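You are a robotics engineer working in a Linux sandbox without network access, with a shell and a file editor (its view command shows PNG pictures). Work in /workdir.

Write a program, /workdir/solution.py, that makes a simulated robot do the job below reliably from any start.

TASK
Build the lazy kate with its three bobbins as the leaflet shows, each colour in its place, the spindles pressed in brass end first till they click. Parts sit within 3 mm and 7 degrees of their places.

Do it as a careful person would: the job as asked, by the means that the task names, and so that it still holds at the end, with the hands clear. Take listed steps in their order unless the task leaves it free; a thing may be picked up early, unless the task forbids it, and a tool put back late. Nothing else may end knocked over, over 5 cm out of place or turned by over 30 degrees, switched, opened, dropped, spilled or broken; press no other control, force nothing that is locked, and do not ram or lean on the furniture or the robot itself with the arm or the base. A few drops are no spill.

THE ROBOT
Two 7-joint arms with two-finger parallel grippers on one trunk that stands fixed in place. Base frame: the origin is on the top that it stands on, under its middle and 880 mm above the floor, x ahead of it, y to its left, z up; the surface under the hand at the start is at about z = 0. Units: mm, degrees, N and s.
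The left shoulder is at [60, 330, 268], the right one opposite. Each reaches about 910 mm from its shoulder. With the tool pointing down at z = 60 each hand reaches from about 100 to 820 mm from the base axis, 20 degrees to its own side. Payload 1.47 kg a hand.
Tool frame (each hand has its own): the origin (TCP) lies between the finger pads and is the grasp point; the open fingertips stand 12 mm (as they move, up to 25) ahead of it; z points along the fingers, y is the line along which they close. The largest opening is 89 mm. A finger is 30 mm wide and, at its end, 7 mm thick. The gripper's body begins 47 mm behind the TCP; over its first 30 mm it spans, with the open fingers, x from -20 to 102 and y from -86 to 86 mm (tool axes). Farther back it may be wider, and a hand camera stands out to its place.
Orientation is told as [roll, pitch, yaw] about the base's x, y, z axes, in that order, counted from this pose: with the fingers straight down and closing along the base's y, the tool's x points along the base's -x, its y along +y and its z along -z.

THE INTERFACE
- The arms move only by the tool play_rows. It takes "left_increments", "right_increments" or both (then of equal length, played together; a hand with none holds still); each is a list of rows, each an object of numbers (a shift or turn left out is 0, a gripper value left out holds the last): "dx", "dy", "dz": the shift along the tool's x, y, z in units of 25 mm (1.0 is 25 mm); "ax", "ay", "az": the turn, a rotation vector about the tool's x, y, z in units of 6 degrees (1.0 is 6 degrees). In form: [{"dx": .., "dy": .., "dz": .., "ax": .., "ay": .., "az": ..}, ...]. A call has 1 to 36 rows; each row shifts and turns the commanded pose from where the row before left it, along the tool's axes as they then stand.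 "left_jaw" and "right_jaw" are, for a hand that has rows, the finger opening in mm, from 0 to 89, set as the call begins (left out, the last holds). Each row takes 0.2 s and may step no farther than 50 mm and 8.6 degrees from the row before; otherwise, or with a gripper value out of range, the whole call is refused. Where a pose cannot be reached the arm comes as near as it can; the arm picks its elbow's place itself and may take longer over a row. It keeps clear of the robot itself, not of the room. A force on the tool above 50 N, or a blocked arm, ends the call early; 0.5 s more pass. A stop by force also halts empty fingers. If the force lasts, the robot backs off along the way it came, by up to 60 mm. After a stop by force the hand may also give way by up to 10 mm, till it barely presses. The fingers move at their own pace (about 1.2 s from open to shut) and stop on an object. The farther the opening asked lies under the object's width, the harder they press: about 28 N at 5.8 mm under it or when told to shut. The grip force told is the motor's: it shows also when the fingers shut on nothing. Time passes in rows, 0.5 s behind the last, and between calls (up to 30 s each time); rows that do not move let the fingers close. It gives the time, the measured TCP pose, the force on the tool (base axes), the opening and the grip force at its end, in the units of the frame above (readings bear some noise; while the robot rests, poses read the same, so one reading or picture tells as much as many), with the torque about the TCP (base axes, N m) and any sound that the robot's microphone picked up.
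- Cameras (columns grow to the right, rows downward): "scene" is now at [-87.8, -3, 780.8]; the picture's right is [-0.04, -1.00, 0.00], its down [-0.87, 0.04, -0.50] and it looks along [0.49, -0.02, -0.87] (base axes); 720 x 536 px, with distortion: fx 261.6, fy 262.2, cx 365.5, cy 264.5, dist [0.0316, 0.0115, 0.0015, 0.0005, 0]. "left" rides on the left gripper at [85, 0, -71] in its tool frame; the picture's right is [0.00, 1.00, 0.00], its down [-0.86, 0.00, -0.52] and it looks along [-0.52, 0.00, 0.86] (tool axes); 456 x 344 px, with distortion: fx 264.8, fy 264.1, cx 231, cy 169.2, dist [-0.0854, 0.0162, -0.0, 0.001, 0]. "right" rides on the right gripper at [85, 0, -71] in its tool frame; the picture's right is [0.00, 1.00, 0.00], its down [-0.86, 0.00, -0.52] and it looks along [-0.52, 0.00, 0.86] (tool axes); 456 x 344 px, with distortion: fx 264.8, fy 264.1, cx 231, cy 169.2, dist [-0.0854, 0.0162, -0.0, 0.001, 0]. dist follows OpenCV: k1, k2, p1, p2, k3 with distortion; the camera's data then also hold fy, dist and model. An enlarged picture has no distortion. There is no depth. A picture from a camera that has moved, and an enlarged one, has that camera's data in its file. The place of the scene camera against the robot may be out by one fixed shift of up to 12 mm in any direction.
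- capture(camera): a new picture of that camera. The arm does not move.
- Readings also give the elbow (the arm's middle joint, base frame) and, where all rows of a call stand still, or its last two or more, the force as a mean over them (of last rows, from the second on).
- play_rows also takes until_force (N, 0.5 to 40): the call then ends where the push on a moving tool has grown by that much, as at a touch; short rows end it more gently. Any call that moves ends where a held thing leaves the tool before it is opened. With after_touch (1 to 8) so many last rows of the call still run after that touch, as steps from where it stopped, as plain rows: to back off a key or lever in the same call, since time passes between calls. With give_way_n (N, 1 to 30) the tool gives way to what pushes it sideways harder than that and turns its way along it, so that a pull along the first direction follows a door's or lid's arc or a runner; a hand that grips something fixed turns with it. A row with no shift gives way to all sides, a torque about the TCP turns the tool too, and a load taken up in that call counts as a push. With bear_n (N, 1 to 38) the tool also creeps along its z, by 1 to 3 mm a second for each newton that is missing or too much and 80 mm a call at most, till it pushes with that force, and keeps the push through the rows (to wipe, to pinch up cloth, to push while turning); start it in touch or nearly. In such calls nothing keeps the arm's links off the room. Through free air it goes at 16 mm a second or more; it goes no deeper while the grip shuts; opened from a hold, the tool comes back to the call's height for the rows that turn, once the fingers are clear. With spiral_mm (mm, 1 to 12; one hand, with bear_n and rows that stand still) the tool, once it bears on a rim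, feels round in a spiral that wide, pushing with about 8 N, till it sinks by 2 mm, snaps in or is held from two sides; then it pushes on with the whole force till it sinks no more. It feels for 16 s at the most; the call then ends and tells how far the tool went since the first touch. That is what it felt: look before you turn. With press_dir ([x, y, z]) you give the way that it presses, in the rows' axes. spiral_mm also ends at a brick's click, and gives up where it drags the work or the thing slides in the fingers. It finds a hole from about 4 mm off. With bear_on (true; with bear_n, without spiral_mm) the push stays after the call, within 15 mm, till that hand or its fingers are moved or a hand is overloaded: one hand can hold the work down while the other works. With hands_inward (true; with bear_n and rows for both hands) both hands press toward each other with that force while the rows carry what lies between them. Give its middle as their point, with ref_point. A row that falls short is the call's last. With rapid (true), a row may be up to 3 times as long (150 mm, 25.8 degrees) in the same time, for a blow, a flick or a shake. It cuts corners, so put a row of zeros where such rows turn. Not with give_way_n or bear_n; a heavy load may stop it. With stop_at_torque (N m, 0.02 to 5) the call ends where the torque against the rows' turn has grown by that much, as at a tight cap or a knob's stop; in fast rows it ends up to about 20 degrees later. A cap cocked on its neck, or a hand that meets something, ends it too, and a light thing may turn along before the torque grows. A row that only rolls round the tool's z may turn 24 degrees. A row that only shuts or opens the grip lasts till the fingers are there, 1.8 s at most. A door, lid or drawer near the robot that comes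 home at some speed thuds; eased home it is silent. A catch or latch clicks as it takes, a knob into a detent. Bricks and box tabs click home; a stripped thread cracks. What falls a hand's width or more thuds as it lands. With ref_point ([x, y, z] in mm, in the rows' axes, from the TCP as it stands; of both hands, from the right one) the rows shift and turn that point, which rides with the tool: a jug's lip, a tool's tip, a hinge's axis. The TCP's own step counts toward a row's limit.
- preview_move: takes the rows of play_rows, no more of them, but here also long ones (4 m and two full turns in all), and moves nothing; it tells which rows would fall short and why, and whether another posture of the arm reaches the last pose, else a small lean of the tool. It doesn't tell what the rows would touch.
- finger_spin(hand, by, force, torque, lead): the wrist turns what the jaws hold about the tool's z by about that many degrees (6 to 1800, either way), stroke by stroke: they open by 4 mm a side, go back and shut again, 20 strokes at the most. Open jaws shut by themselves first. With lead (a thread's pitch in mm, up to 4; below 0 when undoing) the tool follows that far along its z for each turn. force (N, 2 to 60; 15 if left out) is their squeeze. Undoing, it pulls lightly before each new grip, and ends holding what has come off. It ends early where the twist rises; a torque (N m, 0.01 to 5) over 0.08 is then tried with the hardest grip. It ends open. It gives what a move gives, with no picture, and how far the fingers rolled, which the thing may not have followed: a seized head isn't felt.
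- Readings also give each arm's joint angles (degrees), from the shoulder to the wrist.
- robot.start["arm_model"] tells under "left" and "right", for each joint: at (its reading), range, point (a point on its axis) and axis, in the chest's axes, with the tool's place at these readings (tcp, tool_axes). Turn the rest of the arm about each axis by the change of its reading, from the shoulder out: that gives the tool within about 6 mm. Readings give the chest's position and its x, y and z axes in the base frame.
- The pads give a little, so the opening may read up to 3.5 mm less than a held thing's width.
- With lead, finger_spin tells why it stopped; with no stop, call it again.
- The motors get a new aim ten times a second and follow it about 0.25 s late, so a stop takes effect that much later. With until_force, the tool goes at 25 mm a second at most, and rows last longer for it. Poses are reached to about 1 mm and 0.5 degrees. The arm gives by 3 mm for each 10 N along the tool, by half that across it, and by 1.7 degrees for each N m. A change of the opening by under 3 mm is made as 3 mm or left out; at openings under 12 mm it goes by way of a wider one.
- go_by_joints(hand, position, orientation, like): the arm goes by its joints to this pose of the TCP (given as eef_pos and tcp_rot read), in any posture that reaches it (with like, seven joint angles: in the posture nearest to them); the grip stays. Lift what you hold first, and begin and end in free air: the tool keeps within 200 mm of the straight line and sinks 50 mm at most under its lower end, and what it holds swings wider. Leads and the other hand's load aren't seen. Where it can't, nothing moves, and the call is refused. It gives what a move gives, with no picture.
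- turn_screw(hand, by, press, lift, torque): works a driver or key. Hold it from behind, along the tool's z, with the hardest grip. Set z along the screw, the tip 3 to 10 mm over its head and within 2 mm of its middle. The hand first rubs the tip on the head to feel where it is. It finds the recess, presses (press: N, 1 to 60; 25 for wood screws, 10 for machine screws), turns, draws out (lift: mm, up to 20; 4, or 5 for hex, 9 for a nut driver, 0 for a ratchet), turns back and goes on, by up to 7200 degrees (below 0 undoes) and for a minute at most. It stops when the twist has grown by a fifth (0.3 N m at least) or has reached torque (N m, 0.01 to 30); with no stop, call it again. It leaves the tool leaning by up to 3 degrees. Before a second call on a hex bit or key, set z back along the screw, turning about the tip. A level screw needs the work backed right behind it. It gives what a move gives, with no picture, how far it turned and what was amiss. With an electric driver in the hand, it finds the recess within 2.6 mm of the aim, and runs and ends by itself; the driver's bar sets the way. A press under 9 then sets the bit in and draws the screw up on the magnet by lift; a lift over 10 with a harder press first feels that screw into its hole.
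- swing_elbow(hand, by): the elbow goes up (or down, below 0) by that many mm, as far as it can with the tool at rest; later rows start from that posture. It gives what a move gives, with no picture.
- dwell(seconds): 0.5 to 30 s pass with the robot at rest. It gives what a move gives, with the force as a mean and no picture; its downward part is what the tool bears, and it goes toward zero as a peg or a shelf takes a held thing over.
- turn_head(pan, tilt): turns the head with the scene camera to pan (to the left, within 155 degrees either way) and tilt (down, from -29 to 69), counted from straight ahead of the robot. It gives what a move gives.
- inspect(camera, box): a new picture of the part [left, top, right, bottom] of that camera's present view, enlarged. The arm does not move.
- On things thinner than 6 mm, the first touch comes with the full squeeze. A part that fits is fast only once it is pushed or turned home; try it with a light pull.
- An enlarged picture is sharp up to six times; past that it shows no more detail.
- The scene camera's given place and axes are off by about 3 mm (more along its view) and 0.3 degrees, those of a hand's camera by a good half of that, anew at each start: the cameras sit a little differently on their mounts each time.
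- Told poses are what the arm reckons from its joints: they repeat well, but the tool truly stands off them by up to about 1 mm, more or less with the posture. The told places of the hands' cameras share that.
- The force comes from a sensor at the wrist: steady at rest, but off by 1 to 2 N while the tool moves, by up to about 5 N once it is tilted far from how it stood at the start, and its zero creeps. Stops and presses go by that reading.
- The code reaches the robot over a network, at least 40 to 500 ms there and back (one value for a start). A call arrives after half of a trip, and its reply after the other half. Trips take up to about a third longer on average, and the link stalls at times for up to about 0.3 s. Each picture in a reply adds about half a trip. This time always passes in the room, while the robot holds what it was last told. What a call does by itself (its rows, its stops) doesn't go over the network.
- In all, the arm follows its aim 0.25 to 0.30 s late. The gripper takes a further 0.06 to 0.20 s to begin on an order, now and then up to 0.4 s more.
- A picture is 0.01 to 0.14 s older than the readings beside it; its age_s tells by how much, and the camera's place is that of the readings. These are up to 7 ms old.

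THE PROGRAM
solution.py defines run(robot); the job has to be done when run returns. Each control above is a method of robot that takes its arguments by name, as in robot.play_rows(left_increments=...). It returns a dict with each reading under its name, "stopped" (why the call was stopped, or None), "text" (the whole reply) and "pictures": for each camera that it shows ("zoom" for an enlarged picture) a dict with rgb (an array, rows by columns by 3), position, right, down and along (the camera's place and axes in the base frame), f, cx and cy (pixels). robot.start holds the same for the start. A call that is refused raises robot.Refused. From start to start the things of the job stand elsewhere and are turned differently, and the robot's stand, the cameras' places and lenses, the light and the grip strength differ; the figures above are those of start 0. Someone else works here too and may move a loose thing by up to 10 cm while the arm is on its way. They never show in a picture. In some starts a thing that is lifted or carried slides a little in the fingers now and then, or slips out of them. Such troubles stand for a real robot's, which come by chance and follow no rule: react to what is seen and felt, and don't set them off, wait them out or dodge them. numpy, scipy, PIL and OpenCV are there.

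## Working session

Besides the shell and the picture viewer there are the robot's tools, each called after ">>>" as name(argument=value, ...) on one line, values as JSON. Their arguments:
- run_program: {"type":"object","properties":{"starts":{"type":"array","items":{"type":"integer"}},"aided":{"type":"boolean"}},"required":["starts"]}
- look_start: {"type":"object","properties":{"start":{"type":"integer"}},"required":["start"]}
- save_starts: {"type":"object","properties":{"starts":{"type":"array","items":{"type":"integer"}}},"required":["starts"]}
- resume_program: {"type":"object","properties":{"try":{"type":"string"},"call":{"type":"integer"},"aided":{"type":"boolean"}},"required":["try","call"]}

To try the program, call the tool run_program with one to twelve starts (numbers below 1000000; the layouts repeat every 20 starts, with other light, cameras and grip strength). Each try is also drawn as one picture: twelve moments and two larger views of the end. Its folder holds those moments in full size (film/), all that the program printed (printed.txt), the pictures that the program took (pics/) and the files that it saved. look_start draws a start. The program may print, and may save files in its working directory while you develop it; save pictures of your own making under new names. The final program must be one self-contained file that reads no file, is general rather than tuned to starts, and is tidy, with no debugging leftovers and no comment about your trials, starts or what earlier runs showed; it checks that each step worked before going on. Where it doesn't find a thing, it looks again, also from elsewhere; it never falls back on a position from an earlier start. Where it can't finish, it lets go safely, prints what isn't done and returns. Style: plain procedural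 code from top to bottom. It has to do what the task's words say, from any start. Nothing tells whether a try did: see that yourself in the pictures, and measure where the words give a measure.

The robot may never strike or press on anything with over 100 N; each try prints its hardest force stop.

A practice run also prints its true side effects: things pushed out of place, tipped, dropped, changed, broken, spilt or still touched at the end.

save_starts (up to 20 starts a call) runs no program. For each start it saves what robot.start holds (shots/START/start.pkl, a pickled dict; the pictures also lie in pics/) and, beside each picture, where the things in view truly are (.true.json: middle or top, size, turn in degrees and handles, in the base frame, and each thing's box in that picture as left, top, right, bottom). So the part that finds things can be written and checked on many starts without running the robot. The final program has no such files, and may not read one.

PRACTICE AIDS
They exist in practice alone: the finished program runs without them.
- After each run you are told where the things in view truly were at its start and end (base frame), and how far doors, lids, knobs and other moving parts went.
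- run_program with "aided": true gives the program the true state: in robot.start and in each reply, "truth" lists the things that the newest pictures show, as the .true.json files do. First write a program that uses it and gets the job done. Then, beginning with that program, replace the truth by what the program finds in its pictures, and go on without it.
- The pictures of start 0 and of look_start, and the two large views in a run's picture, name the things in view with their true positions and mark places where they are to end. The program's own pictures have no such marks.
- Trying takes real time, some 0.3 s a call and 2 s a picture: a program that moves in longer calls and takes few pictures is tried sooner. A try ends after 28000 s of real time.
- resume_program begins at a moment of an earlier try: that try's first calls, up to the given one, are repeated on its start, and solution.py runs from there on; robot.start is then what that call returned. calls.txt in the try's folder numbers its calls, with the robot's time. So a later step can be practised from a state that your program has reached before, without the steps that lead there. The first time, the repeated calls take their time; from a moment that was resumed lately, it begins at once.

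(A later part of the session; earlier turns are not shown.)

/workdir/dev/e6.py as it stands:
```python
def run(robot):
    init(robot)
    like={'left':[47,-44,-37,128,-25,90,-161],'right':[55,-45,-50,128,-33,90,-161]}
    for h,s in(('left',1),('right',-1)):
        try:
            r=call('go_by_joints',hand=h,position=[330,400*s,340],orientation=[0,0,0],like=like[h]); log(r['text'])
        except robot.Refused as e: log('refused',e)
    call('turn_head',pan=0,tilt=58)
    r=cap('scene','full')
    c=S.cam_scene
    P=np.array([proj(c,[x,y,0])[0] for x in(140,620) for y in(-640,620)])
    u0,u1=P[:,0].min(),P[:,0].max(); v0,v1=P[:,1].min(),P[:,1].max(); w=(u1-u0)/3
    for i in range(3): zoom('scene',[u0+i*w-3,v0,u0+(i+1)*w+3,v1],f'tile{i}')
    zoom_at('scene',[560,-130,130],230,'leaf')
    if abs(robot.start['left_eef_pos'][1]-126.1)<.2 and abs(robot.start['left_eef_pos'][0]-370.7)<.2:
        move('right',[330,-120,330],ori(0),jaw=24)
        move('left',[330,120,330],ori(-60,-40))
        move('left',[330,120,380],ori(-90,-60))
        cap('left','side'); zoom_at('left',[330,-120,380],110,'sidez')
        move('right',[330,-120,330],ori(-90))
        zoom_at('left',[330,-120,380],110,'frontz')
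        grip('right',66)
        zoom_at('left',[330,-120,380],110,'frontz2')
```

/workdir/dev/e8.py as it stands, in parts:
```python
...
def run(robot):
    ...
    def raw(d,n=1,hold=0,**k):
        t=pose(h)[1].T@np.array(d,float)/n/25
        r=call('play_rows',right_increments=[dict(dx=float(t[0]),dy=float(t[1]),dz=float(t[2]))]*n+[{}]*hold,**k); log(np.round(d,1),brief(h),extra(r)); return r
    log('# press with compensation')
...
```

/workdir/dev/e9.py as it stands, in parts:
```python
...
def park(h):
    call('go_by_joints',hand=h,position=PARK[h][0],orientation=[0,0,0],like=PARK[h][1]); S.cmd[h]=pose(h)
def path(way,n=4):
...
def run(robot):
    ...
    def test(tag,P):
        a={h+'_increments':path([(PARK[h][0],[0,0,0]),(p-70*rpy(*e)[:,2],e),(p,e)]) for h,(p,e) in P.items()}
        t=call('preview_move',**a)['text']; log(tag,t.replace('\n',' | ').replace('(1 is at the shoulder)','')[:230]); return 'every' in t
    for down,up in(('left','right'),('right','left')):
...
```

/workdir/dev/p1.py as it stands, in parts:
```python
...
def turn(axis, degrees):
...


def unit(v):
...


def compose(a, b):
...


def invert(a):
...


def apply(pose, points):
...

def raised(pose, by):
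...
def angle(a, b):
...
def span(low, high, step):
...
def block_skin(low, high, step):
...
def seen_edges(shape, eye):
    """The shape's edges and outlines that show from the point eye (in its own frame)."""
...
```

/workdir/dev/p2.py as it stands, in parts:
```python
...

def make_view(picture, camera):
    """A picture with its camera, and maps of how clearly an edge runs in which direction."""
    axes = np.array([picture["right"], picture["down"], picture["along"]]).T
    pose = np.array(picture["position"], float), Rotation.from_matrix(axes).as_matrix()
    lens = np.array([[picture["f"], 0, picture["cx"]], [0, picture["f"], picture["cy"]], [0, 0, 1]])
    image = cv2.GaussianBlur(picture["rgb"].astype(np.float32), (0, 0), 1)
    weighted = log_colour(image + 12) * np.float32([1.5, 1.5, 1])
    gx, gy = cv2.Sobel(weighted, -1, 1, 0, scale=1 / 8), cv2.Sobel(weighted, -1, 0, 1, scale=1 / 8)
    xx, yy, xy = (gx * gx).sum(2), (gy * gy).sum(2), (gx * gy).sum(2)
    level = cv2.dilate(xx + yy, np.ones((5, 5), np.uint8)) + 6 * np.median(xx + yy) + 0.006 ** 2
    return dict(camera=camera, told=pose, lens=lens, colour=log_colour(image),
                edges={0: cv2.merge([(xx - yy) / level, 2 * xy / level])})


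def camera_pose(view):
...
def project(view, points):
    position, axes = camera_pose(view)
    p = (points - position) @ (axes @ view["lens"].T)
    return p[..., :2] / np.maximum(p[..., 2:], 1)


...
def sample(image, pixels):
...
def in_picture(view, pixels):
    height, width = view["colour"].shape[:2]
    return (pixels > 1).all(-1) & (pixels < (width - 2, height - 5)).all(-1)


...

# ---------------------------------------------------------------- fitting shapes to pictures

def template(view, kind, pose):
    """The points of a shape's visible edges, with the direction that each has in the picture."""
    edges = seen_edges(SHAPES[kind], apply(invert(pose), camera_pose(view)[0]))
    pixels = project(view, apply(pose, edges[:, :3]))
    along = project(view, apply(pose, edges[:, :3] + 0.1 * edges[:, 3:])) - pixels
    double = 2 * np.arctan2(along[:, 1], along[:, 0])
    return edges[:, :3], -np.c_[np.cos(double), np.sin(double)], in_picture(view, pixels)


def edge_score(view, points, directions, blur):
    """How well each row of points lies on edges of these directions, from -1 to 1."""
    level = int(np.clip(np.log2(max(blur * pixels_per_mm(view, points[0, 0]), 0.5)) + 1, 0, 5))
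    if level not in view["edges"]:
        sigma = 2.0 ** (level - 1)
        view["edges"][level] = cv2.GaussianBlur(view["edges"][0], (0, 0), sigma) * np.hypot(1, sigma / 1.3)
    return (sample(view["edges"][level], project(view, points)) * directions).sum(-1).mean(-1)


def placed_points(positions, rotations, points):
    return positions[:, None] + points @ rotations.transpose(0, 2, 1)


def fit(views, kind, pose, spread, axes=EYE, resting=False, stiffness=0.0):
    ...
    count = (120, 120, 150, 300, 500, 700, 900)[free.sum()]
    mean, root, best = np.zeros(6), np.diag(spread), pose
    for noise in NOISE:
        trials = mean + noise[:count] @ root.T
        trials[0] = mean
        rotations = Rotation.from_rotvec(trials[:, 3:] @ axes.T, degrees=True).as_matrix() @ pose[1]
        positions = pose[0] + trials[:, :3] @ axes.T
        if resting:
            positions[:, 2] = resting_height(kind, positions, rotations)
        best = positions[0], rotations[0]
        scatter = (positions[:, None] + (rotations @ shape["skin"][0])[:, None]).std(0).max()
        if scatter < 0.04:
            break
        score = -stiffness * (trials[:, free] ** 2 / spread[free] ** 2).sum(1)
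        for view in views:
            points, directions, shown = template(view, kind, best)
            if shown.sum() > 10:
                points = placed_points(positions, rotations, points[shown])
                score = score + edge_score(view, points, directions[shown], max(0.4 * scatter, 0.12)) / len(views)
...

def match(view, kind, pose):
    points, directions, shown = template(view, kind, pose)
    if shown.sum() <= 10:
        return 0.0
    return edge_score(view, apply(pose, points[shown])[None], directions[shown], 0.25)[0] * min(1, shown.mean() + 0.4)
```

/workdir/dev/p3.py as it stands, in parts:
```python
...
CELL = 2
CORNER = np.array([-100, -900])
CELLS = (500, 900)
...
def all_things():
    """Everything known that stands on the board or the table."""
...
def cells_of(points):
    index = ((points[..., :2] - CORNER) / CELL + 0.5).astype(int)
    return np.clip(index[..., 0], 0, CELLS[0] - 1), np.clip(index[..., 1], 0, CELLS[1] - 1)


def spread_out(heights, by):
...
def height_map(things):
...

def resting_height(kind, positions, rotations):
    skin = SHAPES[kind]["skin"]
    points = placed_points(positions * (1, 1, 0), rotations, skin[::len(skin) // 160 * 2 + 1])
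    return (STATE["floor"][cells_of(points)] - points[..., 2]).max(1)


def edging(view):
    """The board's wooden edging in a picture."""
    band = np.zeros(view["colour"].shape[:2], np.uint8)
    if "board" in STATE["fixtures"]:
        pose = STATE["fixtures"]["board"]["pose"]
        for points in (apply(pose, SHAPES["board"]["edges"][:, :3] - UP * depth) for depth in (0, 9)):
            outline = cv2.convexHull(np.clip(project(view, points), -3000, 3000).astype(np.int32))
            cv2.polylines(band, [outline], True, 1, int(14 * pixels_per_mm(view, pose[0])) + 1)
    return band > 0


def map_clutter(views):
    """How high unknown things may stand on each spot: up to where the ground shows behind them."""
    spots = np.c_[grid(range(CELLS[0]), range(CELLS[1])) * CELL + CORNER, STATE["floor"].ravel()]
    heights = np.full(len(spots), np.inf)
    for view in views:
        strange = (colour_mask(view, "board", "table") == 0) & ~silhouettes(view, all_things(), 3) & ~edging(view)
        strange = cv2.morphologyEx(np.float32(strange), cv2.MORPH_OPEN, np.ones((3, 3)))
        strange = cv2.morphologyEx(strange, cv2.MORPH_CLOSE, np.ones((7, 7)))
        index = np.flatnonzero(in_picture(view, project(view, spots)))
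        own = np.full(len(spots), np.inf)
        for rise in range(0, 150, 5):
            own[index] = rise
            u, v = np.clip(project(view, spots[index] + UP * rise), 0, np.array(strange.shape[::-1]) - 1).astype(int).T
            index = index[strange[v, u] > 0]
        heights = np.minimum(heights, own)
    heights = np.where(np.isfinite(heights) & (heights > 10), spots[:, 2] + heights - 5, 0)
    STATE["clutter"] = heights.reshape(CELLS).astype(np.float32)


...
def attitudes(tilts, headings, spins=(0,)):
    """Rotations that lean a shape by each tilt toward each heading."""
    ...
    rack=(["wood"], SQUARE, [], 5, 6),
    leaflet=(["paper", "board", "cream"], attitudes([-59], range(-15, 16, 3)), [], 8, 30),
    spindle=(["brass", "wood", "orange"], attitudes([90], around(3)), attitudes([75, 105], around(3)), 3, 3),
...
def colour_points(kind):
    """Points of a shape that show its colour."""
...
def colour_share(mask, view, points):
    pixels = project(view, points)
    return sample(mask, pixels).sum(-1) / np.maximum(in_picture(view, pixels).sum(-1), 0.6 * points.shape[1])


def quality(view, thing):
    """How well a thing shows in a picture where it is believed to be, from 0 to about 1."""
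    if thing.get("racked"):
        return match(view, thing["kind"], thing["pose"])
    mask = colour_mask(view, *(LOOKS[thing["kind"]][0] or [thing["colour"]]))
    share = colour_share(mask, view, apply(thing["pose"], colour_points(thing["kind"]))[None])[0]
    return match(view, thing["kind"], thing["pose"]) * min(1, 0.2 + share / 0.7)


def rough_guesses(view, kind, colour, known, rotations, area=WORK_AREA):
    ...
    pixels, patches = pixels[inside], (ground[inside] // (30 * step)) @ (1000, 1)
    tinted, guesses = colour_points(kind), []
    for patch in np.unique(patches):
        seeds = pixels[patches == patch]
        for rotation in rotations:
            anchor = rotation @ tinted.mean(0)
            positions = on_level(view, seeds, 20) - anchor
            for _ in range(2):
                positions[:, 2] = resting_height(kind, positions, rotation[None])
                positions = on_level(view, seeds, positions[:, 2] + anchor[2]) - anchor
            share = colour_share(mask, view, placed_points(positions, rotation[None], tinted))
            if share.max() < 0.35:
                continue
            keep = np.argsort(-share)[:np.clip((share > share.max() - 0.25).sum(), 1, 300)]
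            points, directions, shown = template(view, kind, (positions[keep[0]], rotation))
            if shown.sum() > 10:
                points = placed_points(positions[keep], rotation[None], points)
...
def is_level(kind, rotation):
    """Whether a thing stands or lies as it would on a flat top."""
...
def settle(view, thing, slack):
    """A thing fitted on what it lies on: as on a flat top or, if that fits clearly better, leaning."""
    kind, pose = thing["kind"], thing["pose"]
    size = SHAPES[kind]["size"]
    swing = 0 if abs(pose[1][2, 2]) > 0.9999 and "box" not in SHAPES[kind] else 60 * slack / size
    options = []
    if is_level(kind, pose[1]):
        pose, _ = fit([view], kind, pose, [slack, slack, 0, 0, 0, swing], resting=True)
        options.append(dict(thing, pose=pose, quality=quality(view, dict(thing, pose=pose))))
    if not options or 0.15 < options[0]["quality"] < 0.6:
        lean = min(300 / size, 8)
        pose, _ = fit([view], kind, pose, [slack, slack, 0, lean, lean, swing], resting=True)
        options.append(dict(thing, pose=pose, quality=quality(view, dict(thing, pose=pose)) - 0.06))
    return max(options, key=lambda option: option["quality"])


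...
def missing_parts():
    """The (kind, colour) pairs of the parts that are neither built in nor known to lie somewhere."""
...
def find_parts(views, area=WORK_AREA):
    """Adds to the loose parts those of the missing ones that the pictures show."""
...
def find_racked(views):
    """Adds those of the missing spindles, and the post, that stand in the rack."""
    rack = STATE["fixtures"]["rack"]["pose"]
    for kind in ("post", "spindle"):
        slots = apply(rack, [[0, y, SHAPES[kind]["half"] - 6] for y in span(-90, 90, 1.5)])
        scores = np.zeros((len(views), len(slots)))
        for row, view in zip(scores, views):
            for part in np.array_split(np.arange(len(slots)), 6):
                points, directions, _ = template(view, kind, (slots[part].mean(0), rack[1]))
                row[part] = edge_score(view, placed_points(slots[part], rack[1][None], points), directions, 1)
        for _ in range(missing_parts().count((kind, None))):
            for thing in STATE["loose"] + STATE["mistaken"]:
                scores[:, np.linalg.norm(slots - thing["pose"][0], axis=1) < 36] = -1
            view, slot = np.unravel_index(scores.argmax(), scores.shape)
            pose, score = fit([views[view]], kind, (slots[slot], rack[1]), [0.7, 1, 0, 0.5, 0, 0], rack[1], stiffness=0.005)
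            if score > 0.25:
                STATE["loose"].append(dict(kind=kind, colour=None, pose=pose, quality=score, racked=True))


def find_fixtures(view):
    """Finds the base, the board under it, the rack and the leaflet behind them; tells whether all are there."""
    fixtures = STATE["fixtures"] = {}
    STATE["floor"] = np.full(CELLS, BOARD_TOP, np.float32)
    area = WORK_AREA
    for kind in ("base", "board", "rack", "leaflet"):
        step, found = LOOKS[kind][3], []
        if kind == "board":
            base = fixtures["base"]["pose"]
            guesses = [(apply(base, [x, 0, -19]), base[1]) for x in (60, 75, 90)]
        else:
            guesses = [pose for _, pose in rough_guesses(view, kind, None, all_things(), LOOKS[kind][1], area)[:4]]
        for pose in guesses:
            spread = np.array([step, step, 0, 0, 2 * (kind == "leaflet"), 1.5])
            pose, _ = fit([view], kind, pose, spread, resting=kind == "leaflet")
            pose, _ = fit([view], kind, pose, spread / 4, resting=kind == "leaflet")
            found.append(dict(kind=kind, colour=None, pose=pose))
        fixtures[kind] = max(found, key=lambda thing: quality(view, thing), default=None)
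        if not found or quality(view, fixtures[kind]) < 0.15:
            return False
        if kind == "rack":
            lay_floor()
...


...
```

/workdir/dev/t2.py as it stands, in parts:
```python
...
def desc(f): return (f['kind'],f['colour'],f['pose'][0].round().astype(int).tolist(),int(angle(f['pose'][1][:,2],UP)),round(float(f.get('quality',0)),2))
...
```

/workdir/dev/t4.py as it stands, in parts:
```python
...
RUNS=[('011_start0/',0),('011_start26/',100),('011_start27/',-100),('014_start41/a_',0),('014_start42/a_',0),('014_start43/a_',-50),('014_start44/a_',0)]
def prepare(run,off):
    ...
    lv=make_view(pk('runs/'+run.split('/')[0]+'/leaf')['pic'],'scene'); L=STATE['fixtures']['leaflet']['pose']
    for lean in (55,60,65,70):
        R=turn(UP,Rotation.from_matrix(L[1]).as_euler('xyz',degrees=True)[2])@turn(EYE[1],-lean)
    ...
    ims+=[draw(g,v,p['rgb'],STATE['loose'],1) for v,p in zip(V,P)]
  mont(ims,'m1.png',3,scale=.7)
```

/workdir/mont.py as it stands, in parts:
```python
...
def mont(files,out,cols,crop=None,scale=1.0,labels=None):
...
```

View /workdir/m1.png

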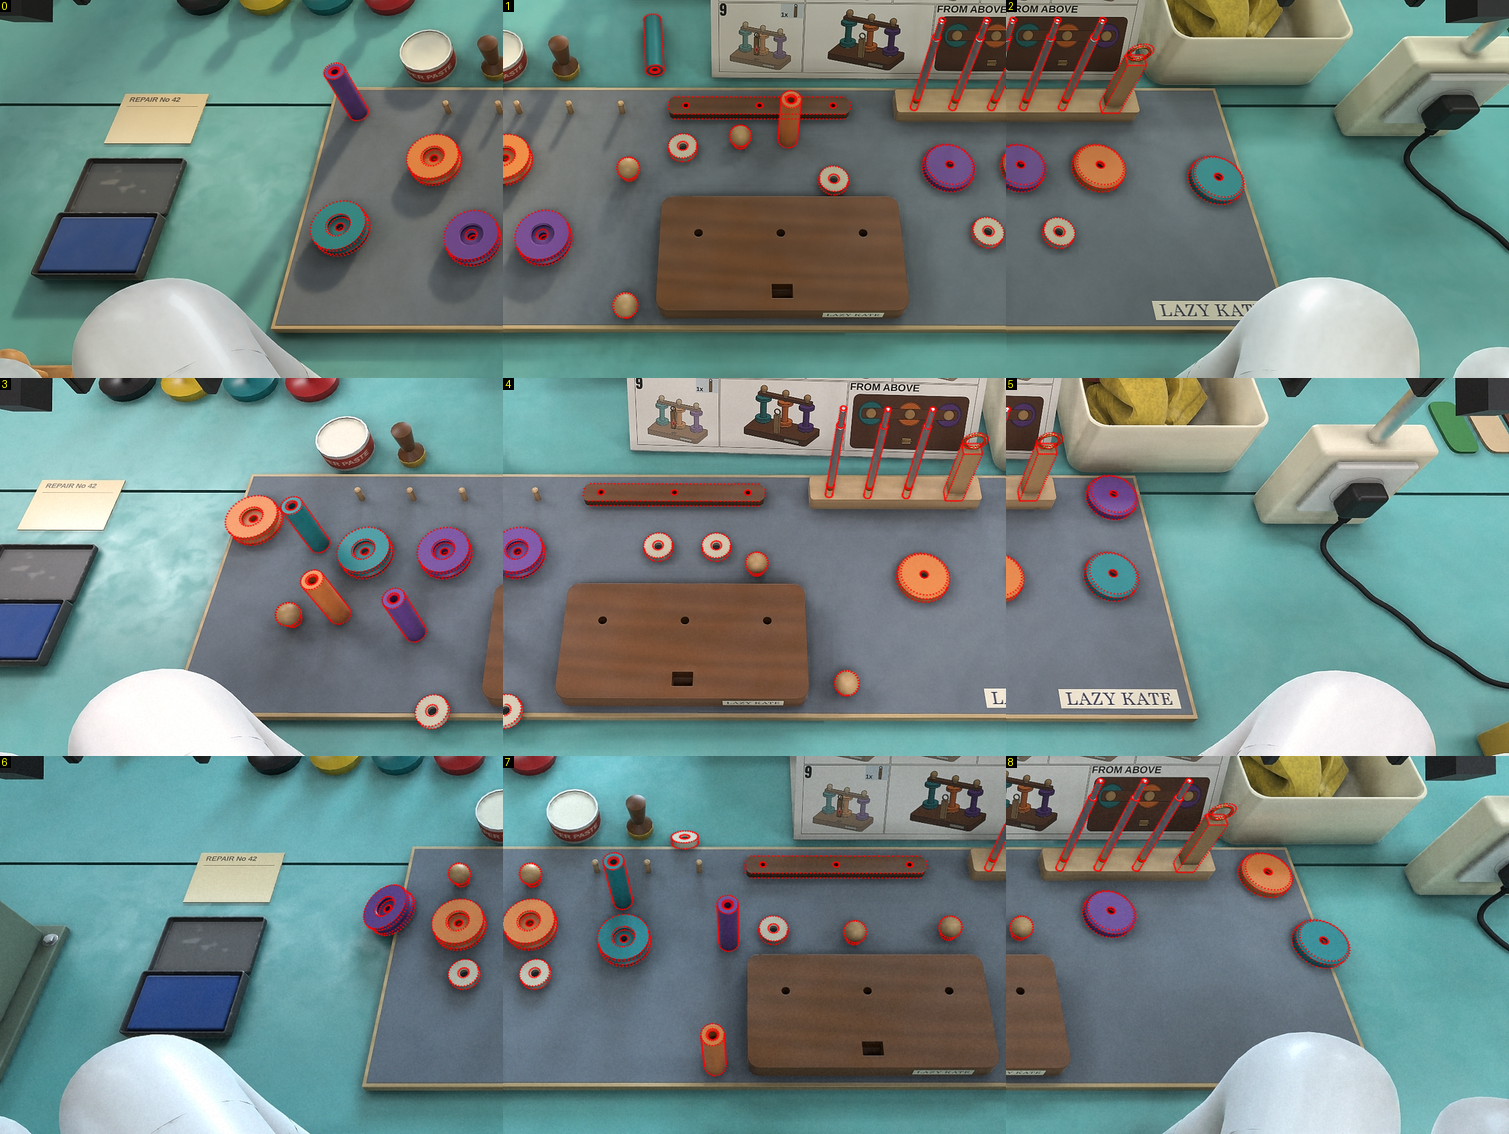

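```bash
cd /workdir && python3 - <<'EOF'
s=open('dev/p2.py').read()
old=s[s.index('def match(view, kind, pose):'):]
new='''def match(view, kind, pose):
    """How well a shape lies on a picture's edges; a pose that explains more of them counts for more."""
    points, directions, shown = template(view, kind, pose)
    if shown.sum() <= 10:
        return 0.0
    score = edge_score(view, apply(pose, points[shown])[None], directions[shown], 0.25)[0]
    amount = shown.sum() / len(seen_edges(SHAPES[kind], np.array([250, 150, 500])))
    return score * np.clip(amount, 0, 1.3) ** 0.45
'''
s=s.replace(old,new)
open('dev/p2.py','w').write(s)
s=open('dev/p3.py').read()
s=s.replace("attitudes([-59], range(-15, 16, 3))","attitudes([-61], range(-15, 16, 3))")
s=s.replace('''spread = np.array([step, step, 0, 0, 2 * (kind == "leaflet"), 1.5])''','''spread = np.array([step, step, 0, 0, 0, 1.5])''')
open('dev/p3.py','w').write(s)
EOF
python3 -c "
import sys,cProfile,pstats; sys.path.insert(0,'dev')
from t4 import *
P,V=prepare(*RUNS[0]); find_racked(V)
cProfile.run('find_parts(V)','/tmp/prof'); pstats.Stats('/tmp/prof').sort_stats('tottime').print_stats(12)
for f in STATE['loose']: print(desc(f))
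" | grep -v '^$' | cut -c1-150
```

```text
Sun Dec 27 00:26:05 2026    /tmp/prof
         4006271 function calls (4006253 primitive calls) in 31.337 seconds
   Ordered by: internal time
   List reduced from 220 to 12 due to restriction <12>
   ncalls  tottime  percall  cumtime  percall filename:lineno(function)
    23971    5.460    0.000    5.474    0.000 <string>:279(placed_points)
   150649    5.079    0.000    5.079    0.000 {method 'reduce' of 'numpy.ufunc' objects}
    24832    4.766    0.000    4.880    0.000 <string>:207(project)
    13087    2.706    0.000    3.664    0.000 <string>:341(cells_of)
    11724    1.466    0.000    1.466    0.000 {remap}
     6970    1.288    0.000    4.369    0.001 <string>:145(seen_edges)
    13087    1.280    0.000    7.872    0.001 <string>:370(resting_height)
     7003    0.992    0.000    1.220    0.000 <string>:138(is_inside)
      280    0.754    0.003   19.004    0.068 <string>:283(fit)
     6410    0.381    0.000    9.633    0.002 <string>:270(edge_score)
('post', None, [434, -340, 75], 0, 0.33)
('spindle', None, [435, -196, 94], 0, 0.39)
('spindle', None, [435, -241, 94], 0, 0.43)
('spindle', None, [435, -286, 94], 0, 0.42)
('knob', None, [348, 129, 26], 0, 0.74)
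('knob', None, [389, 6, 26], 0, 0.72)
('bar', None, [434, -16, 17], 0, 0.69)
('knob', None, [191, 120, 26], 0, 0.68)
('pulley', 'purple', [268, 212, 20], 0, 0.65)
('core', 'orange', [394, -48, 52], 0, 0.63)
('disc', 'purple', [354, -225, 18], 0, 0.63)
('disc', 'orange', [354, -313, 18], 0, 0.63)
('disc', 'teal', [339, -439, 18], 0, 0.62)
('pulley', 'teal', [279, 353, 20], 0, 0.61)
('core', 'purple', [431, 368, 52], 0, 0.6)
('pulley', 'orange', [363, 267, 20], 0, 0.6)
('pad', None, [275, -255, 16], 0, 0.58)
('pad', None, [381, 71, 16], 0, 0.58)
('core', 'teal', [533, 113, 11], 89, 0.55)
('pad', None, [338, -96, 16], 0, 0.52)
```

```bash
cd /workdir && python3 - <<'EOF'
s=open('dev/p2.py').read()
s=s.replace('''    position, axes = camera_pose(view)
    p = (points - position) @ (axes @ view["lens"].T)
    return p[..., :2] / np.maximum(p[..., 2:], 1)
''','''    position, axes = invert(camera_pose(view))
    u, v, depth = cv2.split(cv2.transform(np.float32(points).reshape(1, -1, 3), view["lens"] @ np.c_[axes, position]))
    depth = np.maximum(depth, 1)
    return cv2.merge([u / depth, v / depth]).reshape(*np.shape(points)[:-1], 2)
''')
s=s.replace('''    return (pixels > 1).all(-1) & (pixels < (width - 2, height - 5)).all(-1)''','''    u, v = pixels[..., 0], pixels[..., 1]
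    return (u > 1) & (v > 1) & (u < width - 2) & (v < height - 5)''')
s=s.replace('''    """How well each row of points lies''','''    """How well each column of points lies''')
s=s.replace('''    return (sample(view["edges"][level], project(view, points)) * directions).sum(-1).mean(-1)''','''    seen = sample(view["edges"][level], project(view, points))
    return (directions[:, 0] @ seen[..., 0] + directions[:, 1] @ seen[..., 1]) / len(points)''')
s=s.replace('''    return positions[:, None] + points @ rotations.transpose(0, 2, 1)''','''    """Each point (rows) under each pose (columns)."""
    poses = np.dstack([np.broadcast_to(rotations, (len(positions), 3, 3)), positions]).reshape(-1, 4)
    return (np.float32(np.c_[points, np.ones(len(points))]) @ np.float32(poses.T)).reshape(len(points), -1, 3)''')
s=s.replace("apply(pose, points[shown])[None]","apply(pose, points[shown])[:, None]")
s=s.replace("scatter = (positions[:, None] + (rotations @ shape[\"skin\"][0])[:, None]).std(0).max()","scatter = (positions + rotations @ shape[\"skin\"][0]).std(0).max()")
s=s.replace('''    amount = shown.sum() / len(seen_edges(SHAPES[kind], np.array([250, 150, 500])))
    return score * np.clip(amount, 0, 1.3) ** 0.45''','''    return score * min(shown.sum() / USUAL_EDGES[kind], 1.3) ** 0.45''')
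s=s.replace('''def template(view, kind, pose):''','''USUAL_EDGES = {kind: len(seen_edges(shape, np.array([250, 150, 500]))) for kind, shape in SHAPES.items()}


def template(view, kind, pose):''')
s=s.replace("# ---------------------------------------------------------------- fitting shapes to pictures\n","# ---------------------------------------------------------------- fitting shapes to pictures\n")
s=s.replace("-np.c_[np.cos(double), np.sin(double)]","-np.float32(np.c_[np.cos(double), np.sin(double)])")
open('dev/p2.py','w').write(s)
s=open('dev/p3.py').read()
s=s.replace('''    index = ((points[..., :2] - CORNER) / CELL + 0.5).astype(int)
    return np.clip(index[..., 0], 0, CELLS[0] - 1), np.clip(index[..., 1], 0, CELLS[1] - 1)''','''    return tuple(np.clip((points[..., i] - CORNER[i]) / CELL + 0.5, 0, CELLS[i] - 1).astype(np.int32) for i in (0, 1))''')
s=s.replace("CORNER = np.array([-100, -900])","CORNER = (-100, -900)")
s=s.replace("- points[..., 2]).max(1)","- points[..., 2]).max(0)")
s=s.replace("return sample(mask, pixels).sum(-1) / np.maximum(in_picture(view, pixels).sum(-1), 0.6 * points.shape[1])","return sample(mask, pixels).sum(0) / np.maximum(in_picture(view, pixels).sum(0), 0.6 * len(points))")
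s=s.replace('''colour_points(thing["kind"]))[None])[0]''','''colour_points(thing["kind"]))[:, None])[0]''')
s=s.replace("rotation[None]","rotation").replace("rack[1][None]","rack[1]")
open('dev/p3.py','w').write(s)
EOF
python3 -c "
import sys,cProfile,pstats; sys.path.insert(0,'dev')
from t4 import *
P,V=prepare(*RUNS[0]); find_racked(V)
cProfile.run('find_parts(V)','/tmp/prof'); pstats.Stats('/tmp/prof').sort_stats('cumtime').print_stats(16)
print(missing_parts())
" | grep -v '^$' | cut -c1-120; python3 dev/t4.py 3 7
```

```text
Sun Dec 27 00:26:41 2026    /tmp/prof
         5804319 function calls (5804301 primitive calls) in 14.238 seconds
   Ordered by: cumulative time
   List reduced from 230 to 16 due to restriction <16>
   ncalls  tottime  percall  cumtime  percall filename:lineno(function)
        1    0.000    0.000   14.238   14.238 {built-in method builtins.exec}
        1    0.000    0.000   14.238   14.238 <string>:1(<module>)
        1    0.001    0.001   14.238   14.238 <string>:554(find_parts)
       36    0.024    0.001   14.232    0.395 <string>:527(candidates)
      194    0.005    0.000    7.570    0.039 <string>:511(settle)
      280    0.524    0.002    7.177    0.026 <string>:291(fit)
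       36    0.190    0.005    6.580    0.183 <string>:470(rough_guesses)
     6408    0.136    0.000    4.339    0.001 <string>:266(template)
     6408    1.032    0.000    3.327    0.001 <string>:145(seen_edges)
    13137    1.260    0.000    2.937    0.000 <string>:376(resting_height)
     6408    0.370    0.000    2.695    0.000 <string>:275(edge_score)
    24850    0.425    0.000    1.755    0.000 <string>:207(project)
    24043    0.691    0.000    1.567    0.000 <string>:285(placed_points)
    11746    0.011    0.000    1.489    0.000 <string>:225(sample)
    11746    1.479    0.000    1.479    0.000 {remap}
     6441    0.788    0.000    0.976    0.000 <string>:138(is_inside)
[]
55 [ 574. -176.  122.] 0.41 | 60 [ 559. -176.  129.] 0.5 | 65 [ 562. -177.  135.] 0.41 | 70 [ 561. -177.  140.] 0.35 | Traceback (most recent call last):
  File "/workdir/dev/t4.py", line 18, in <module>
    t=time.time(); find_racked(V); t1=time.time(); find_parts(V); t2=time.time(); map_clutter(V)
                                                                                  ~~~~~~~~~~~^^^
  File "<string>", line 405, in map_clutter
  File "<string>", line 209, in project
ValueError: not enough values to unpack (expected 3, got 0)
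```

```bash
cd /workdir && python3 - <<'EOF'
s=open('dev/p3.py').read()
s=s.replace('''        own = np.full(len(spots), np.inf)
        for rise in range(0, 150, 5):
            own[index] = rise
''','''        own, rise = np.full(len(spots), np.inf), 0
        while len(index) and rise < 150:
            own[index] = rise
''').replace('''            index = index[strange[v, u] > 0]
''','''            index, rise = index[strange[v, u] > 0], rise + 5
''')
open('dev/p3.py','w').write(s)
s=open('dev/t4.py').read()
s=s.replace("for lean in (55,60,65,70):","for lean in ():")
s=s.replace("    ims+=[","    H=np.maximum(height_map(all_things()),STATE['floor']); im=np.dstack([STATE['clutter']*1.6,H*1.3,H*1.3]).clip(0,255).astype(np.uint8)[420:60:-1,850:50:-1]; maps.append(im)\n    ims+=[").replace("  ims=[]","  ims=[];maps=[]").replace("  mont(ims,'m1.png',3,scale=.7)","  mont(ims,'m1.png',3,scale=.7); mont(maps,'m2.png',2,scale=.9)")
open('dev/t4.py','w').write(s)
EOF
python3 dev/t4.py 3 7
```

```text
 014_start41/a_ 0.1 11.6 0.1 missing []
    ('post', None, [436, -338, 75], 0, 0.37) [0 0]
    ('spindle', None, [435, -238, 94], 0, 0.45) [0 0]
    ('spindle', None, [434, -193, 94], 0, 0.39) [0 0]
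    ('spindle', None, [435, -283, 94], 0, 0.48) [0 0]
    ('pulley', 'orange', [400, 360, 20], 0, 0.61) [4.9 0. ]

 014_start42/a_ 0.1 12.0 0.1 missing []
    ('post', None, [435, -338, 75], 0, 0.33) [0 0]
    ('spindle', None, [433, -238, 94], 0, 0.47) [0 0]
    ('spindle', None, [433, -282, 94], 0, 0.49) [0 0]
    ('spindle', None, [433, -193, 94], 0, 0.4) [0 0]
    ('knob', None, [359, 390, 26], 5, 0.64) [0.9 0. ]
    ('pulley', 'purple', [333, 149, 20], 179, 0.58) [1. 0.]

 014_start43/a_ 0.1 11.1 0.1 missing []
    ('post', None, [433, -391, 75], 0, 0.36) [0 0]
    ('spindle', None, [432, -290, 94], 0, 0.48) [0 0]
    ('spindle', None, [432, -335, 94], 0, 0.47) [0 0]
    ('spindle', None, [432, -245, 94], 0, 0.45) [0 0]
    ('disc', 'teal', [341, -545, 18], 0, 0.49) [17.2  0. ]

 014_start44/a_ 0.1 12.4 0.1 missing []
    ('post', None, [438, -342, 75], 0, 0.27) [0 0]
    ('spindle', None, [437, -196, 94], 0, 0.4) [0 0]
    ('spindle', None, [439, -242, 94], 0, 0.36) [0 0]
    ('spindle', None, [439, -288, 94], 0, 0.38) [0 0]
    ('pad', None, [356, 71, 17], 3, 0.5) [1.3 0. ]
    ('pulley', 'teal', [296, 397, 20], 0, 0.38) [2. 0.]
```

View /workdir/m2.png

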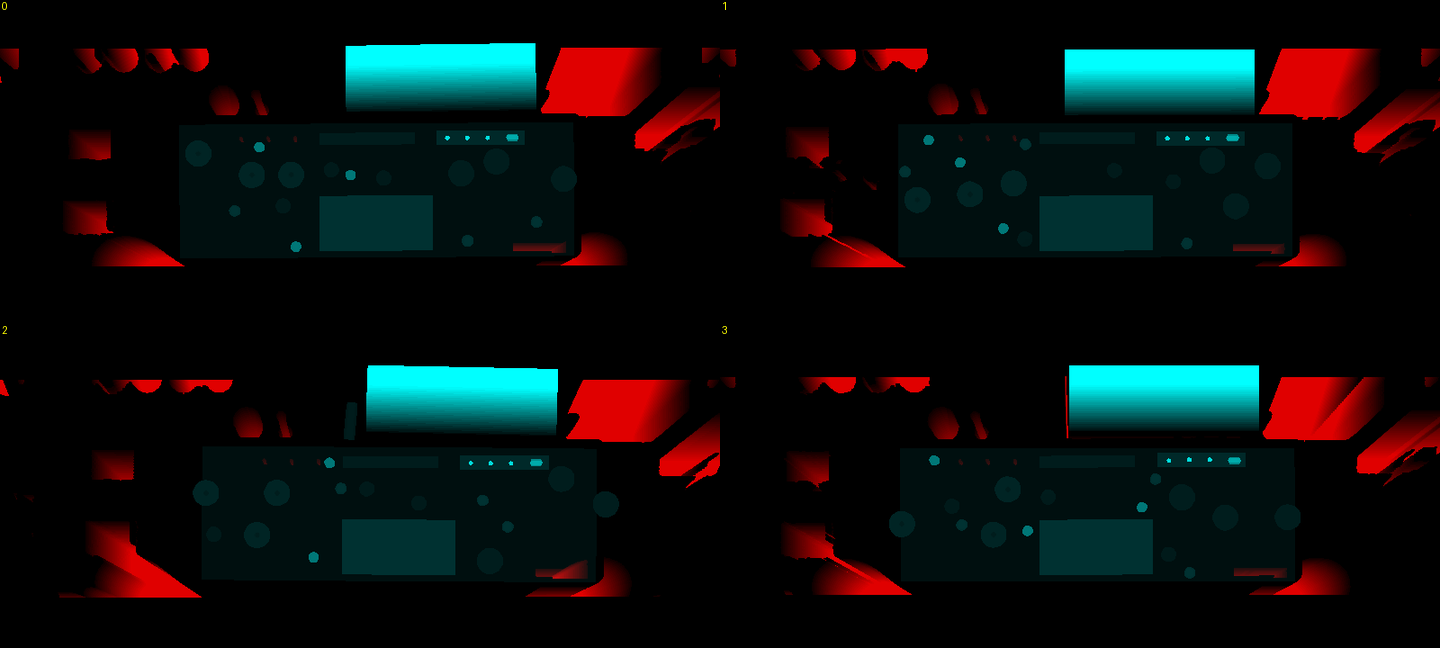

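```bash
cd /workdir && python3 - <<'EOF'
s=open('dev/p3.py').read()
old=s[s.index('def resting_height'):s.index('def edging')]
new='''def resting_height(kind, positions, rotations, level):
    """How high a shape's middle lies in each pose: borne by its middle if level, else by any of its skin."""
    skin = SHAPES[kind]["skin"]
    points = placed_points(positions * 0, rotations, skin[::len(skin) // 160 * 2 + 1])
    return (STATE["floor"][cells_of(np.float32(positions) + points * (0.3 if level else 1))] - points[..., 2]).max(0)


'''
s=s.replace(old,new)
s=s.replace("resting_height(kind, positions, rotation)","resting_height(kind, positions, rotation, is_level(kind, rotation))")
s=s.replace('''        options.append(dict(thing, pose=pose, quality=quality(view, dict(thing, pose=pose)) - 0.06))
    return max(options, key=lambda option: option["quality"])''','''        options.append(dict(thing, pose=pose, quality=quality(view, dict(thing, pose=pose)) - 0.06))
    best = max(options, key=lambda option: option["quality"])
    return dict(best, quality=best["quality"] - 0.05 * (best["pose"][1][2, 2] < -0.5))''')
open('dev/p3.py','w').write(s)
s=open('dev/p2.py').read()
s=s.replace("resting_height(kind, positions, rotations)","resting_height(kind, positions, rotations, not spread[3:5].any())")
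open('dev/p2.py','w').write(s)
EOF
cat > dev/p4.py <<'EOF'


# ---------------------------------------------------------------- the robot

SIDES = dict(left=1, right=-1)
OTHER = dict(left="right", right="left")
FINGERS_DOWN = np.diag([-1.0, 1, -1])
PARKING = dict(left=([330, 400, 340], [47, -44, -37, 128, -25, 90, -161]),
               right=([330, -400, 340], [55, -45, -50, 128, -33, 90, -161]))


class Mishap(Exception):
    """A step didn't work; the text tells what was seen or felt."""


def ask(control, **arguments):
    reply = getattr(STATE["robot"], control)(**arguments)
    if "left_eef_pos" in reply:
        STATE["reading"] = reply
    STATE["heard"] += "".join(row for row in reply["text"].splitlines() if row.startswith("heard"))
    return reply


def reading(hand, name):
    return np.array(STATE["reading"][f"{hand}_{name}"], float)


def tool_rotation(roll, pitch, yaw):
    return Rotation.from_euler("xyz", [roll, pitch, yaw], degrees=True).as_matrix() @ FINGERS_DOWN


def tool_pose(hand):
    return reading(hand, "eef_pos") + STATE["bias"][hand], tool_rotation(*reading(hand, "tcp_rot"))


def picture_pose(picture):
    axes = np.array([picture["right"], picture["down"], picture["along"]]).T
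    return np.array(picture["position"], float), Rotation.from_matrix(axes).as_matrix()


def note_camera(camera):
    """Notes a camera's lens, and its place on its hand or in the room."""
    picture = ask("capture", camera=camera)["pictures"][camera]
    pose = picture_pose(picture)
    STATE["cameras"][camera] = dict(
        f=picture["f"], middle=np.array([picture["cx"], picture["cy"]]), size=np.array(picture["rgb"].shape[1::-1]),
        pose=compose(invert(tool_pose(camera)), pose) if camera in SIDES else pose)


def look(camera, points=None, margin=0):
    """A view of these points with a margin around them, or of all that the camera sees."""
    data = STATE["cameras"][camera]
    low, high = np.zeros(2), data["size"]
    if points is not None:
        seen = apply(invert(compose(tool_pose(camera), data["pose"]) if camera in SIDES else data["pose"]), points)
        depth = np.maximum(seen[:, 2:], 40)
        pixels, border = data["middle"] + data["f"] * seen[:, :2] / depth, data["f"] * margin / depth
        low, high = np.clip((pixels - border).min(0), 0, high), np.clip((pixels + border).max(0), 0, high)
        size = data["size"] * max(((high - low) / data["size"]).max(), 0.17)
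        low = np.clip((low + high - size) / 2, 0, data["size"] - size)
        high = low + size
    picture = ask("inspect", camera=camera, box=[int(round(value)) for value in (*low, *high)])["pictures"]["zoom"]
    return make_view(picture, picture_pose(picture), camera)


def lean_and_yaw(hand, rotation):
    """A tool's lean from upright, as a rotation vector, and its yaw within what the wrist can turn."""
    lean = unit(np.cross(UP, -rotation[:, 2])) * angle(UP, -rotation[:, 2])
    level = turn(lean, -1) @ rotation @ FINGERS_DOWN
    middle = 135 * SIDES[hand]
    return lean, middle + (np.degrees(np.arctan2(level[1, 0], level[0, 0])) - middle + 180) % 360 - 180


def way(hand, start, goal, step):
    """Poses that lead from start to goal, easing in and out, with the longest step about as given."""
    (lean, yaw), (end_lean, end_yaw) = lean_and_yaw(hand, start[1]), lean_and_yaw(hand, goal[1])
    turning = np.linalg.norm(end_lean - lean) + abs(end_yaw - yaw)
    count = int(max(1.4 * np.linalg.norm(goal[0] - start[0]) / step, turning / 8.3)) + 1
    return [(start[0] + (goal[0] - start[0]) * (t - 0.4 * np.sin(2 * np.pi * t) / (2 * np.pi)),
             turn(lean + (end_lean - lean) * t, 1) @ tool_rotation(0, 0, yaw + (end_yaw - yaw) * t))
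            for t in np.arange(1, count + 1) / count]


def rows_along(start, poses):
    steps = [compose(invert(a), b) for a, b in zip([start] + poses, poses)]
    values = [np.r_[shift / 25, Rotation.from_matrix(twist).as_rotvec(degrees=True) / 6] for shift, twist in steps]
    return [dict(zip(("dx", "dy", "dz", "ax", "ay", "az"), row.tolist())) for row in values]


def follow(hand, poses, opening=None, **options):
    """Plays the poses; tells whether the hand went through them without being stopped."""
    if opening is not None:
        options[f"{hand}_jaw"] = float(opening)
    for first in range(0, len(poses), 36):
        part = poses[first:first + 36]
        stopped = ask("play_rows", **{f"{hand}_increments": rows_along(STATE["aim"][hand], part)}, **options)["stopped"]
        STATE["aim"][hand] = tool_pose(hand) if stopped else part[-1]
        held = STATE["held"][hand]
        if held and ("left the tool" in (stopped or "") or reading(hand, "width") < held["width"] - 6):
            STATE["held"][hand], STATE["aim"][hand] = None, tool_pose(hand)
            raise Mishap(f"the {held['kind']} slipped out of the fingers")
        if stopped:
            return False
    return True


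def move(hand, *poses, opening=None, step=45, tolerance=2.0):
    """Moves through free air by way of these poses, and corrects what is left of the way."""
    STATE["parked"][hand] = False
    for _ in range(4):
        corners = [STATE["aim"][hand], *poses]
        if not follow(hand, [pose for a, b in zip(corners, poses) for pose in way(hand, a, b, step)], opening):
            raise Mishap(f"the {hand} hand was stopped on its way")
        shift, twist = compose(invert(poses[-1]), tool_pose(hand))
        error = max(np.linalg.norm(shift), 80 * Rotation.from_matrix(twist).magnitude())
        if error < tolerance:
            return
        STATE["aim"][hand], poses = tool_pose(hand), poses[-1:]
    if error > 4:
        raise Mishap(f"the {hand} hand didn't reach its place")


def feel_to(hand, goal, force):
    """Goes slowly and straight to the goal, or till it touches something; tells how much of the way is left."""
    start = STATE["aim"][hand]
    count = int(np.linalg.norm(goal[0] - start[0]) / 5) + 1
    follow(hand, [(position, goal[1]) for position in np.linspace(start[0], goal[0], count + 1)[1:]], until_force=force)
    return (goal[0] - tool_pose(hand)[0]) @ unit(goal[0] - start[0])


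def set_fingers(hand, opening):
    follow(hand, [STATE["aim"][hand]], np.clip(opening, 0, 89))


def let_go(hand):
    STATE["held"][hand] = None
    set_fingers(hand, reading(hand, "width") + 12)


def in_reach(hand, *poses):
    corners = [STATE["aim"][hand], *poses]
    path = [pose for a, b in zip(corners, poses) for pose in way(hand, a, b, 200)[::-4][::-1]]
    return "fall short" not in ask("preview_move", **{f"{hand}_increments": rows_along(corners[0], path)})["text"]


# ---------------------------------------------------------------- keeping clear

def fingertips(opening):
    """How far the fingertips stand ahead of the TCP at this opening."""
    return np.sqrt(55 ** 2 - (opening / 2 - 8.9) ** 2) - 30


def gripper_points(opening, width):
    """Points on a gripper and its wrist, with the room that the fingers sweep from this opening to that width."""
    tip, knuckle = fingertips(opening), 53 + 0.38 * opening
    outline = np.array([(width / 2 + 4, fingertips(width)), (opening / 2 + 7, tip), (opening / 2 + 15, tip - 13),
                        (opening / 2 + 15, tip - 42), (knuckle, tip - 64), (knuckle, -85), (52, -120)])
    profile = np.vstack([np.linspace(a, b, 6) for a, b in zip(outline, outline[1:])])
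    fingers = [(x, side * y, z) for x in span(-15, 15, 5) for side in (-1, 1) for y, z in profile]
    blocks = [((-20, -52, -110), (27, 52, -47), 6), ((-55, -13, -118), (-29, 13, -76), 8),
              ((27, -20, -110), (70, 20, -75), 10), ((70, -24, -85), (102, 24, -50), 8),
              ((-42, -42, -300), (42, 42, -120), 14)]
    return np.vstack([fingers] + [block_skin(*sizes) for sizes in blocks])


def hand_points(hand):
    """The gripper and what it holds, in the tool's frame."""
    held = STATE["held"][hand]
    if not held:
        return gripper_points(reading(hand, "width"), 0)
    return np.vstack([gripper_points(held["width"], held["width"]), apply(held["grip"], SHAPES[held["kind"]]["skin"])])


def known_heights(without=None):
    return np.maximum(STATE["floor"], height_map([thing for thing in all_things() if thing is not without]))


def lifts(points, poses, *height_maps):
    """For each map, how far each pose has to be raised for these points of the tool to clear it."""
    placed = placed_points(np.array([pose[0] for pose in poses]), np.array([pose[1] for pose in poses]), points)
    index = cells_of(placed)
    return [(heights[index] - placed[..., 2]).max(0) for heights in height_maps]


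def route(hand, goal):
    """Corners of a way up, across above everything, and down to the goal."""
    start = STATE["aim"][hand]
    heights = spread_out(np.maximum(np.maximum(known_heights(), STATE["clutter"]), 85), 14)
    across = [(position * (1, 1, 0), rotation) for position, rotation in [start] + way(hand, start, goal, 12)]
    height = lifts(hand_points(hand), across, heights)[0].max() + 15
    return [raised(pose, height - pose[0][2]) for pose in (start, goal) if pose[0][2] < height] + [goal]


def park(hand):
    """Takes an empty hand up and aside, into a posture from which it reaches well."""
    if STATE["parked"][hand]:
        return
    position, joints = PARKING[hand]
    if STATE["aim"][hand][0][2] < 290:
        move(hand, raised(STATE["aim"][hand], 295 - STATE["aim"][hand][0][2]), tolerance=np.inf)
    try:
        ask("go_by_joints", hand=hand, position=position, orientation=[0, 0, 0], like=joints)
        STATE["aim"][hand] = tool_pose(hand)
    except STATE["robot"].Refused:
        move(hand, (np.array(position, float), FINGERS_DOWN), tolerance=np.inf)
    STATE["parked"][hand] = True
EOF
python3 - <<'EOF'
s=open('/workdir/dev/p2.py').read()
s=s.replace('''def make_view(picture, camera):''','''def make_view(picture, pose, camera):''')
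s=s.replace('''    axes = np.array([picture["right"], picture["down"], picture["along"]]).T
    pose = np.array(picture["position"], float), Rotation.from_matrix(axes).as_matrix()
''','')
open('/workdir/dev/p2.py','w').write(s)
EOF
cat dev/e9.py | sed -n 1,60p; ls runs
```

```text
PARK={'left':([330,400,340],[47,-44,-37,128,-25,90,-161]),'right':([330,-400,340],[55,-45,-50,128,-33,90,-161])}
def park(h):
    call('go_by_joints',hand=h,position=PARK[h][0],orientation=[0,0,0],like=PARK[h][1]); S.cmd[h]=pose(h)
def path(way,n=4):
    out=[]
    for (p0,a0),(p1,a1) in zip(way,way[1:]):
        p0,p1,a0,a1=[np.array(x,float) for x in(p0,p1,a0,a1)]
        for i in range(n):
            out+=rows(p0+(p1-p0)*i/n,rpy(*(a0+(a1-a0)*i/n)),p0+(p1-p0)*(i+1)/n,rpy(*(a0+(a1-a0)*(i+1)/n)),n=1)
    return out
def un(h,y): return (y+45)%360-45 if h=='left' else (y-45)%360-315
def run(robot):
    init(robot); park('left'); park('right')
    C=np.array([370,0,320.])
    def test(tag,P):
        a={h+'_increments':path([(PARK[h][0],[0,0,0]),(p-70*rpy(*e)[:,2],e),(p,e)]) for h,(p,e) in P.items()}
        t=call('preview_move',**a)['text']; log(tag,t.replace('\n',' | ').replace('(1 is at the shoulder)','')[:230]); return 'every' in t
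    for down,up in(('left','right'),('right','left')):
        for psi in ((0,-30,-60,-90,-120,-150,180) if down=='left' else (0,30,60,90,120,150,180)):
            ed=[0,-45,un(down,psi)]; eu=[0,45,un(up,psi)]
            test(f'V down={down} psi={psi}',{down:(C-20*rpy(*ed)[:,2],ed),up:(C-45*rpy(*eu)[:,2],eu)})
    for tag,el,er in(('Lup,Rfront',[0,89,90],[89,0,0]),('Lfront,Rup',[-89,0,0],[0,89,-90]),('Lup60',[0,89,60],[89,0,-30]),('Rup60',[-89,0,30],[0,89,-60]),('Lup120',[0,89,120],[89,0,30]),('Lup,Rback',[0,89,90],[-89,0,-180])):
        test('flip '+tag,{'left':(C-18*rpy(*el)[:,2],el),'right':(C-18*rpy(*er)[:,2],er)})
    for h,s in(('left',1),('right',-1)):
        for t in(75,55,-45):
            ok=[y*s for y in range(-30,300,30) if 'every' in call('preview_move',**{h+'_increments':path([(PARK[h][0],[0,0,0]),([265,-35,260],[0,t,y*s]),([265,-35,175],[0,t,y*s])])})['text']]
            log('knob',h,t,ok)
    for name,p,w,z in(('knob',(389,7),24,39),('disc',(355,-225),56,35),('pad',(276,-256),31,37),('post',(435,-340),20,92),('pulley',(268,214),56,35)):
        h,o,s=('left','right',-1) if name=='pulley' else ('right','left',1)
        move(h,[*p,250],ori(0),jaw=w+16,step=49); move(h,[*p,z],ori(0),step=40); grip(h,w-8); move(h,[*p,330],ori(0),step=49)
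        move(h,[330,-60*s,330],ori(-90*s),step=49,astep=8.4); move(h,[330,-60*s,330],ori(-90*s,50),astep=8.4)
        if name in('knob','pulley'):
            move(o,[330,150*s,330],rpy(-30*s,0,0),step=49,astep=8.4); move(o,[400,90*s,330],rpy(-80*s,0,0),step=49,astep=8.4)
        Q=pose(h)[0]+pose(h)[1][:,2]*15
        zoom_at(o,Q,45 if name!='post' else 90,name+'_under')
        move(h,[330,-60*s,330],ori(-90*s,-10),astep=8.4); zoom_at(o,pose(h)[0]+pose(h)[1][:,2]*15,45 if name!='post' else 90,name+'_side')
        move(h,[*p,330],ori(0),step=49,astep=8.4); move(h,[*p,z+(40 if name=='post' else 20)],ori(0),step=49); move(h,[*p,z],ori(0),until_force=5); grip(h,w+16); move(h,[*p,330],ori(0),step=49)
        if name=='post': park(h); park(o)
002_start1
003_start0
004_start0
004_start1
004_start2
004_start3
004_start4
004_start5
004_start6
004_start7
004_start8
004_start9
005_start0
006_start0
007_start0
008_start0
009_start0
010_start0
011_start0
011_start26
011_start27
013_start41
013_start42
014_start41
014_start42
014_start43
014_start44
015_start41
016_start0
```

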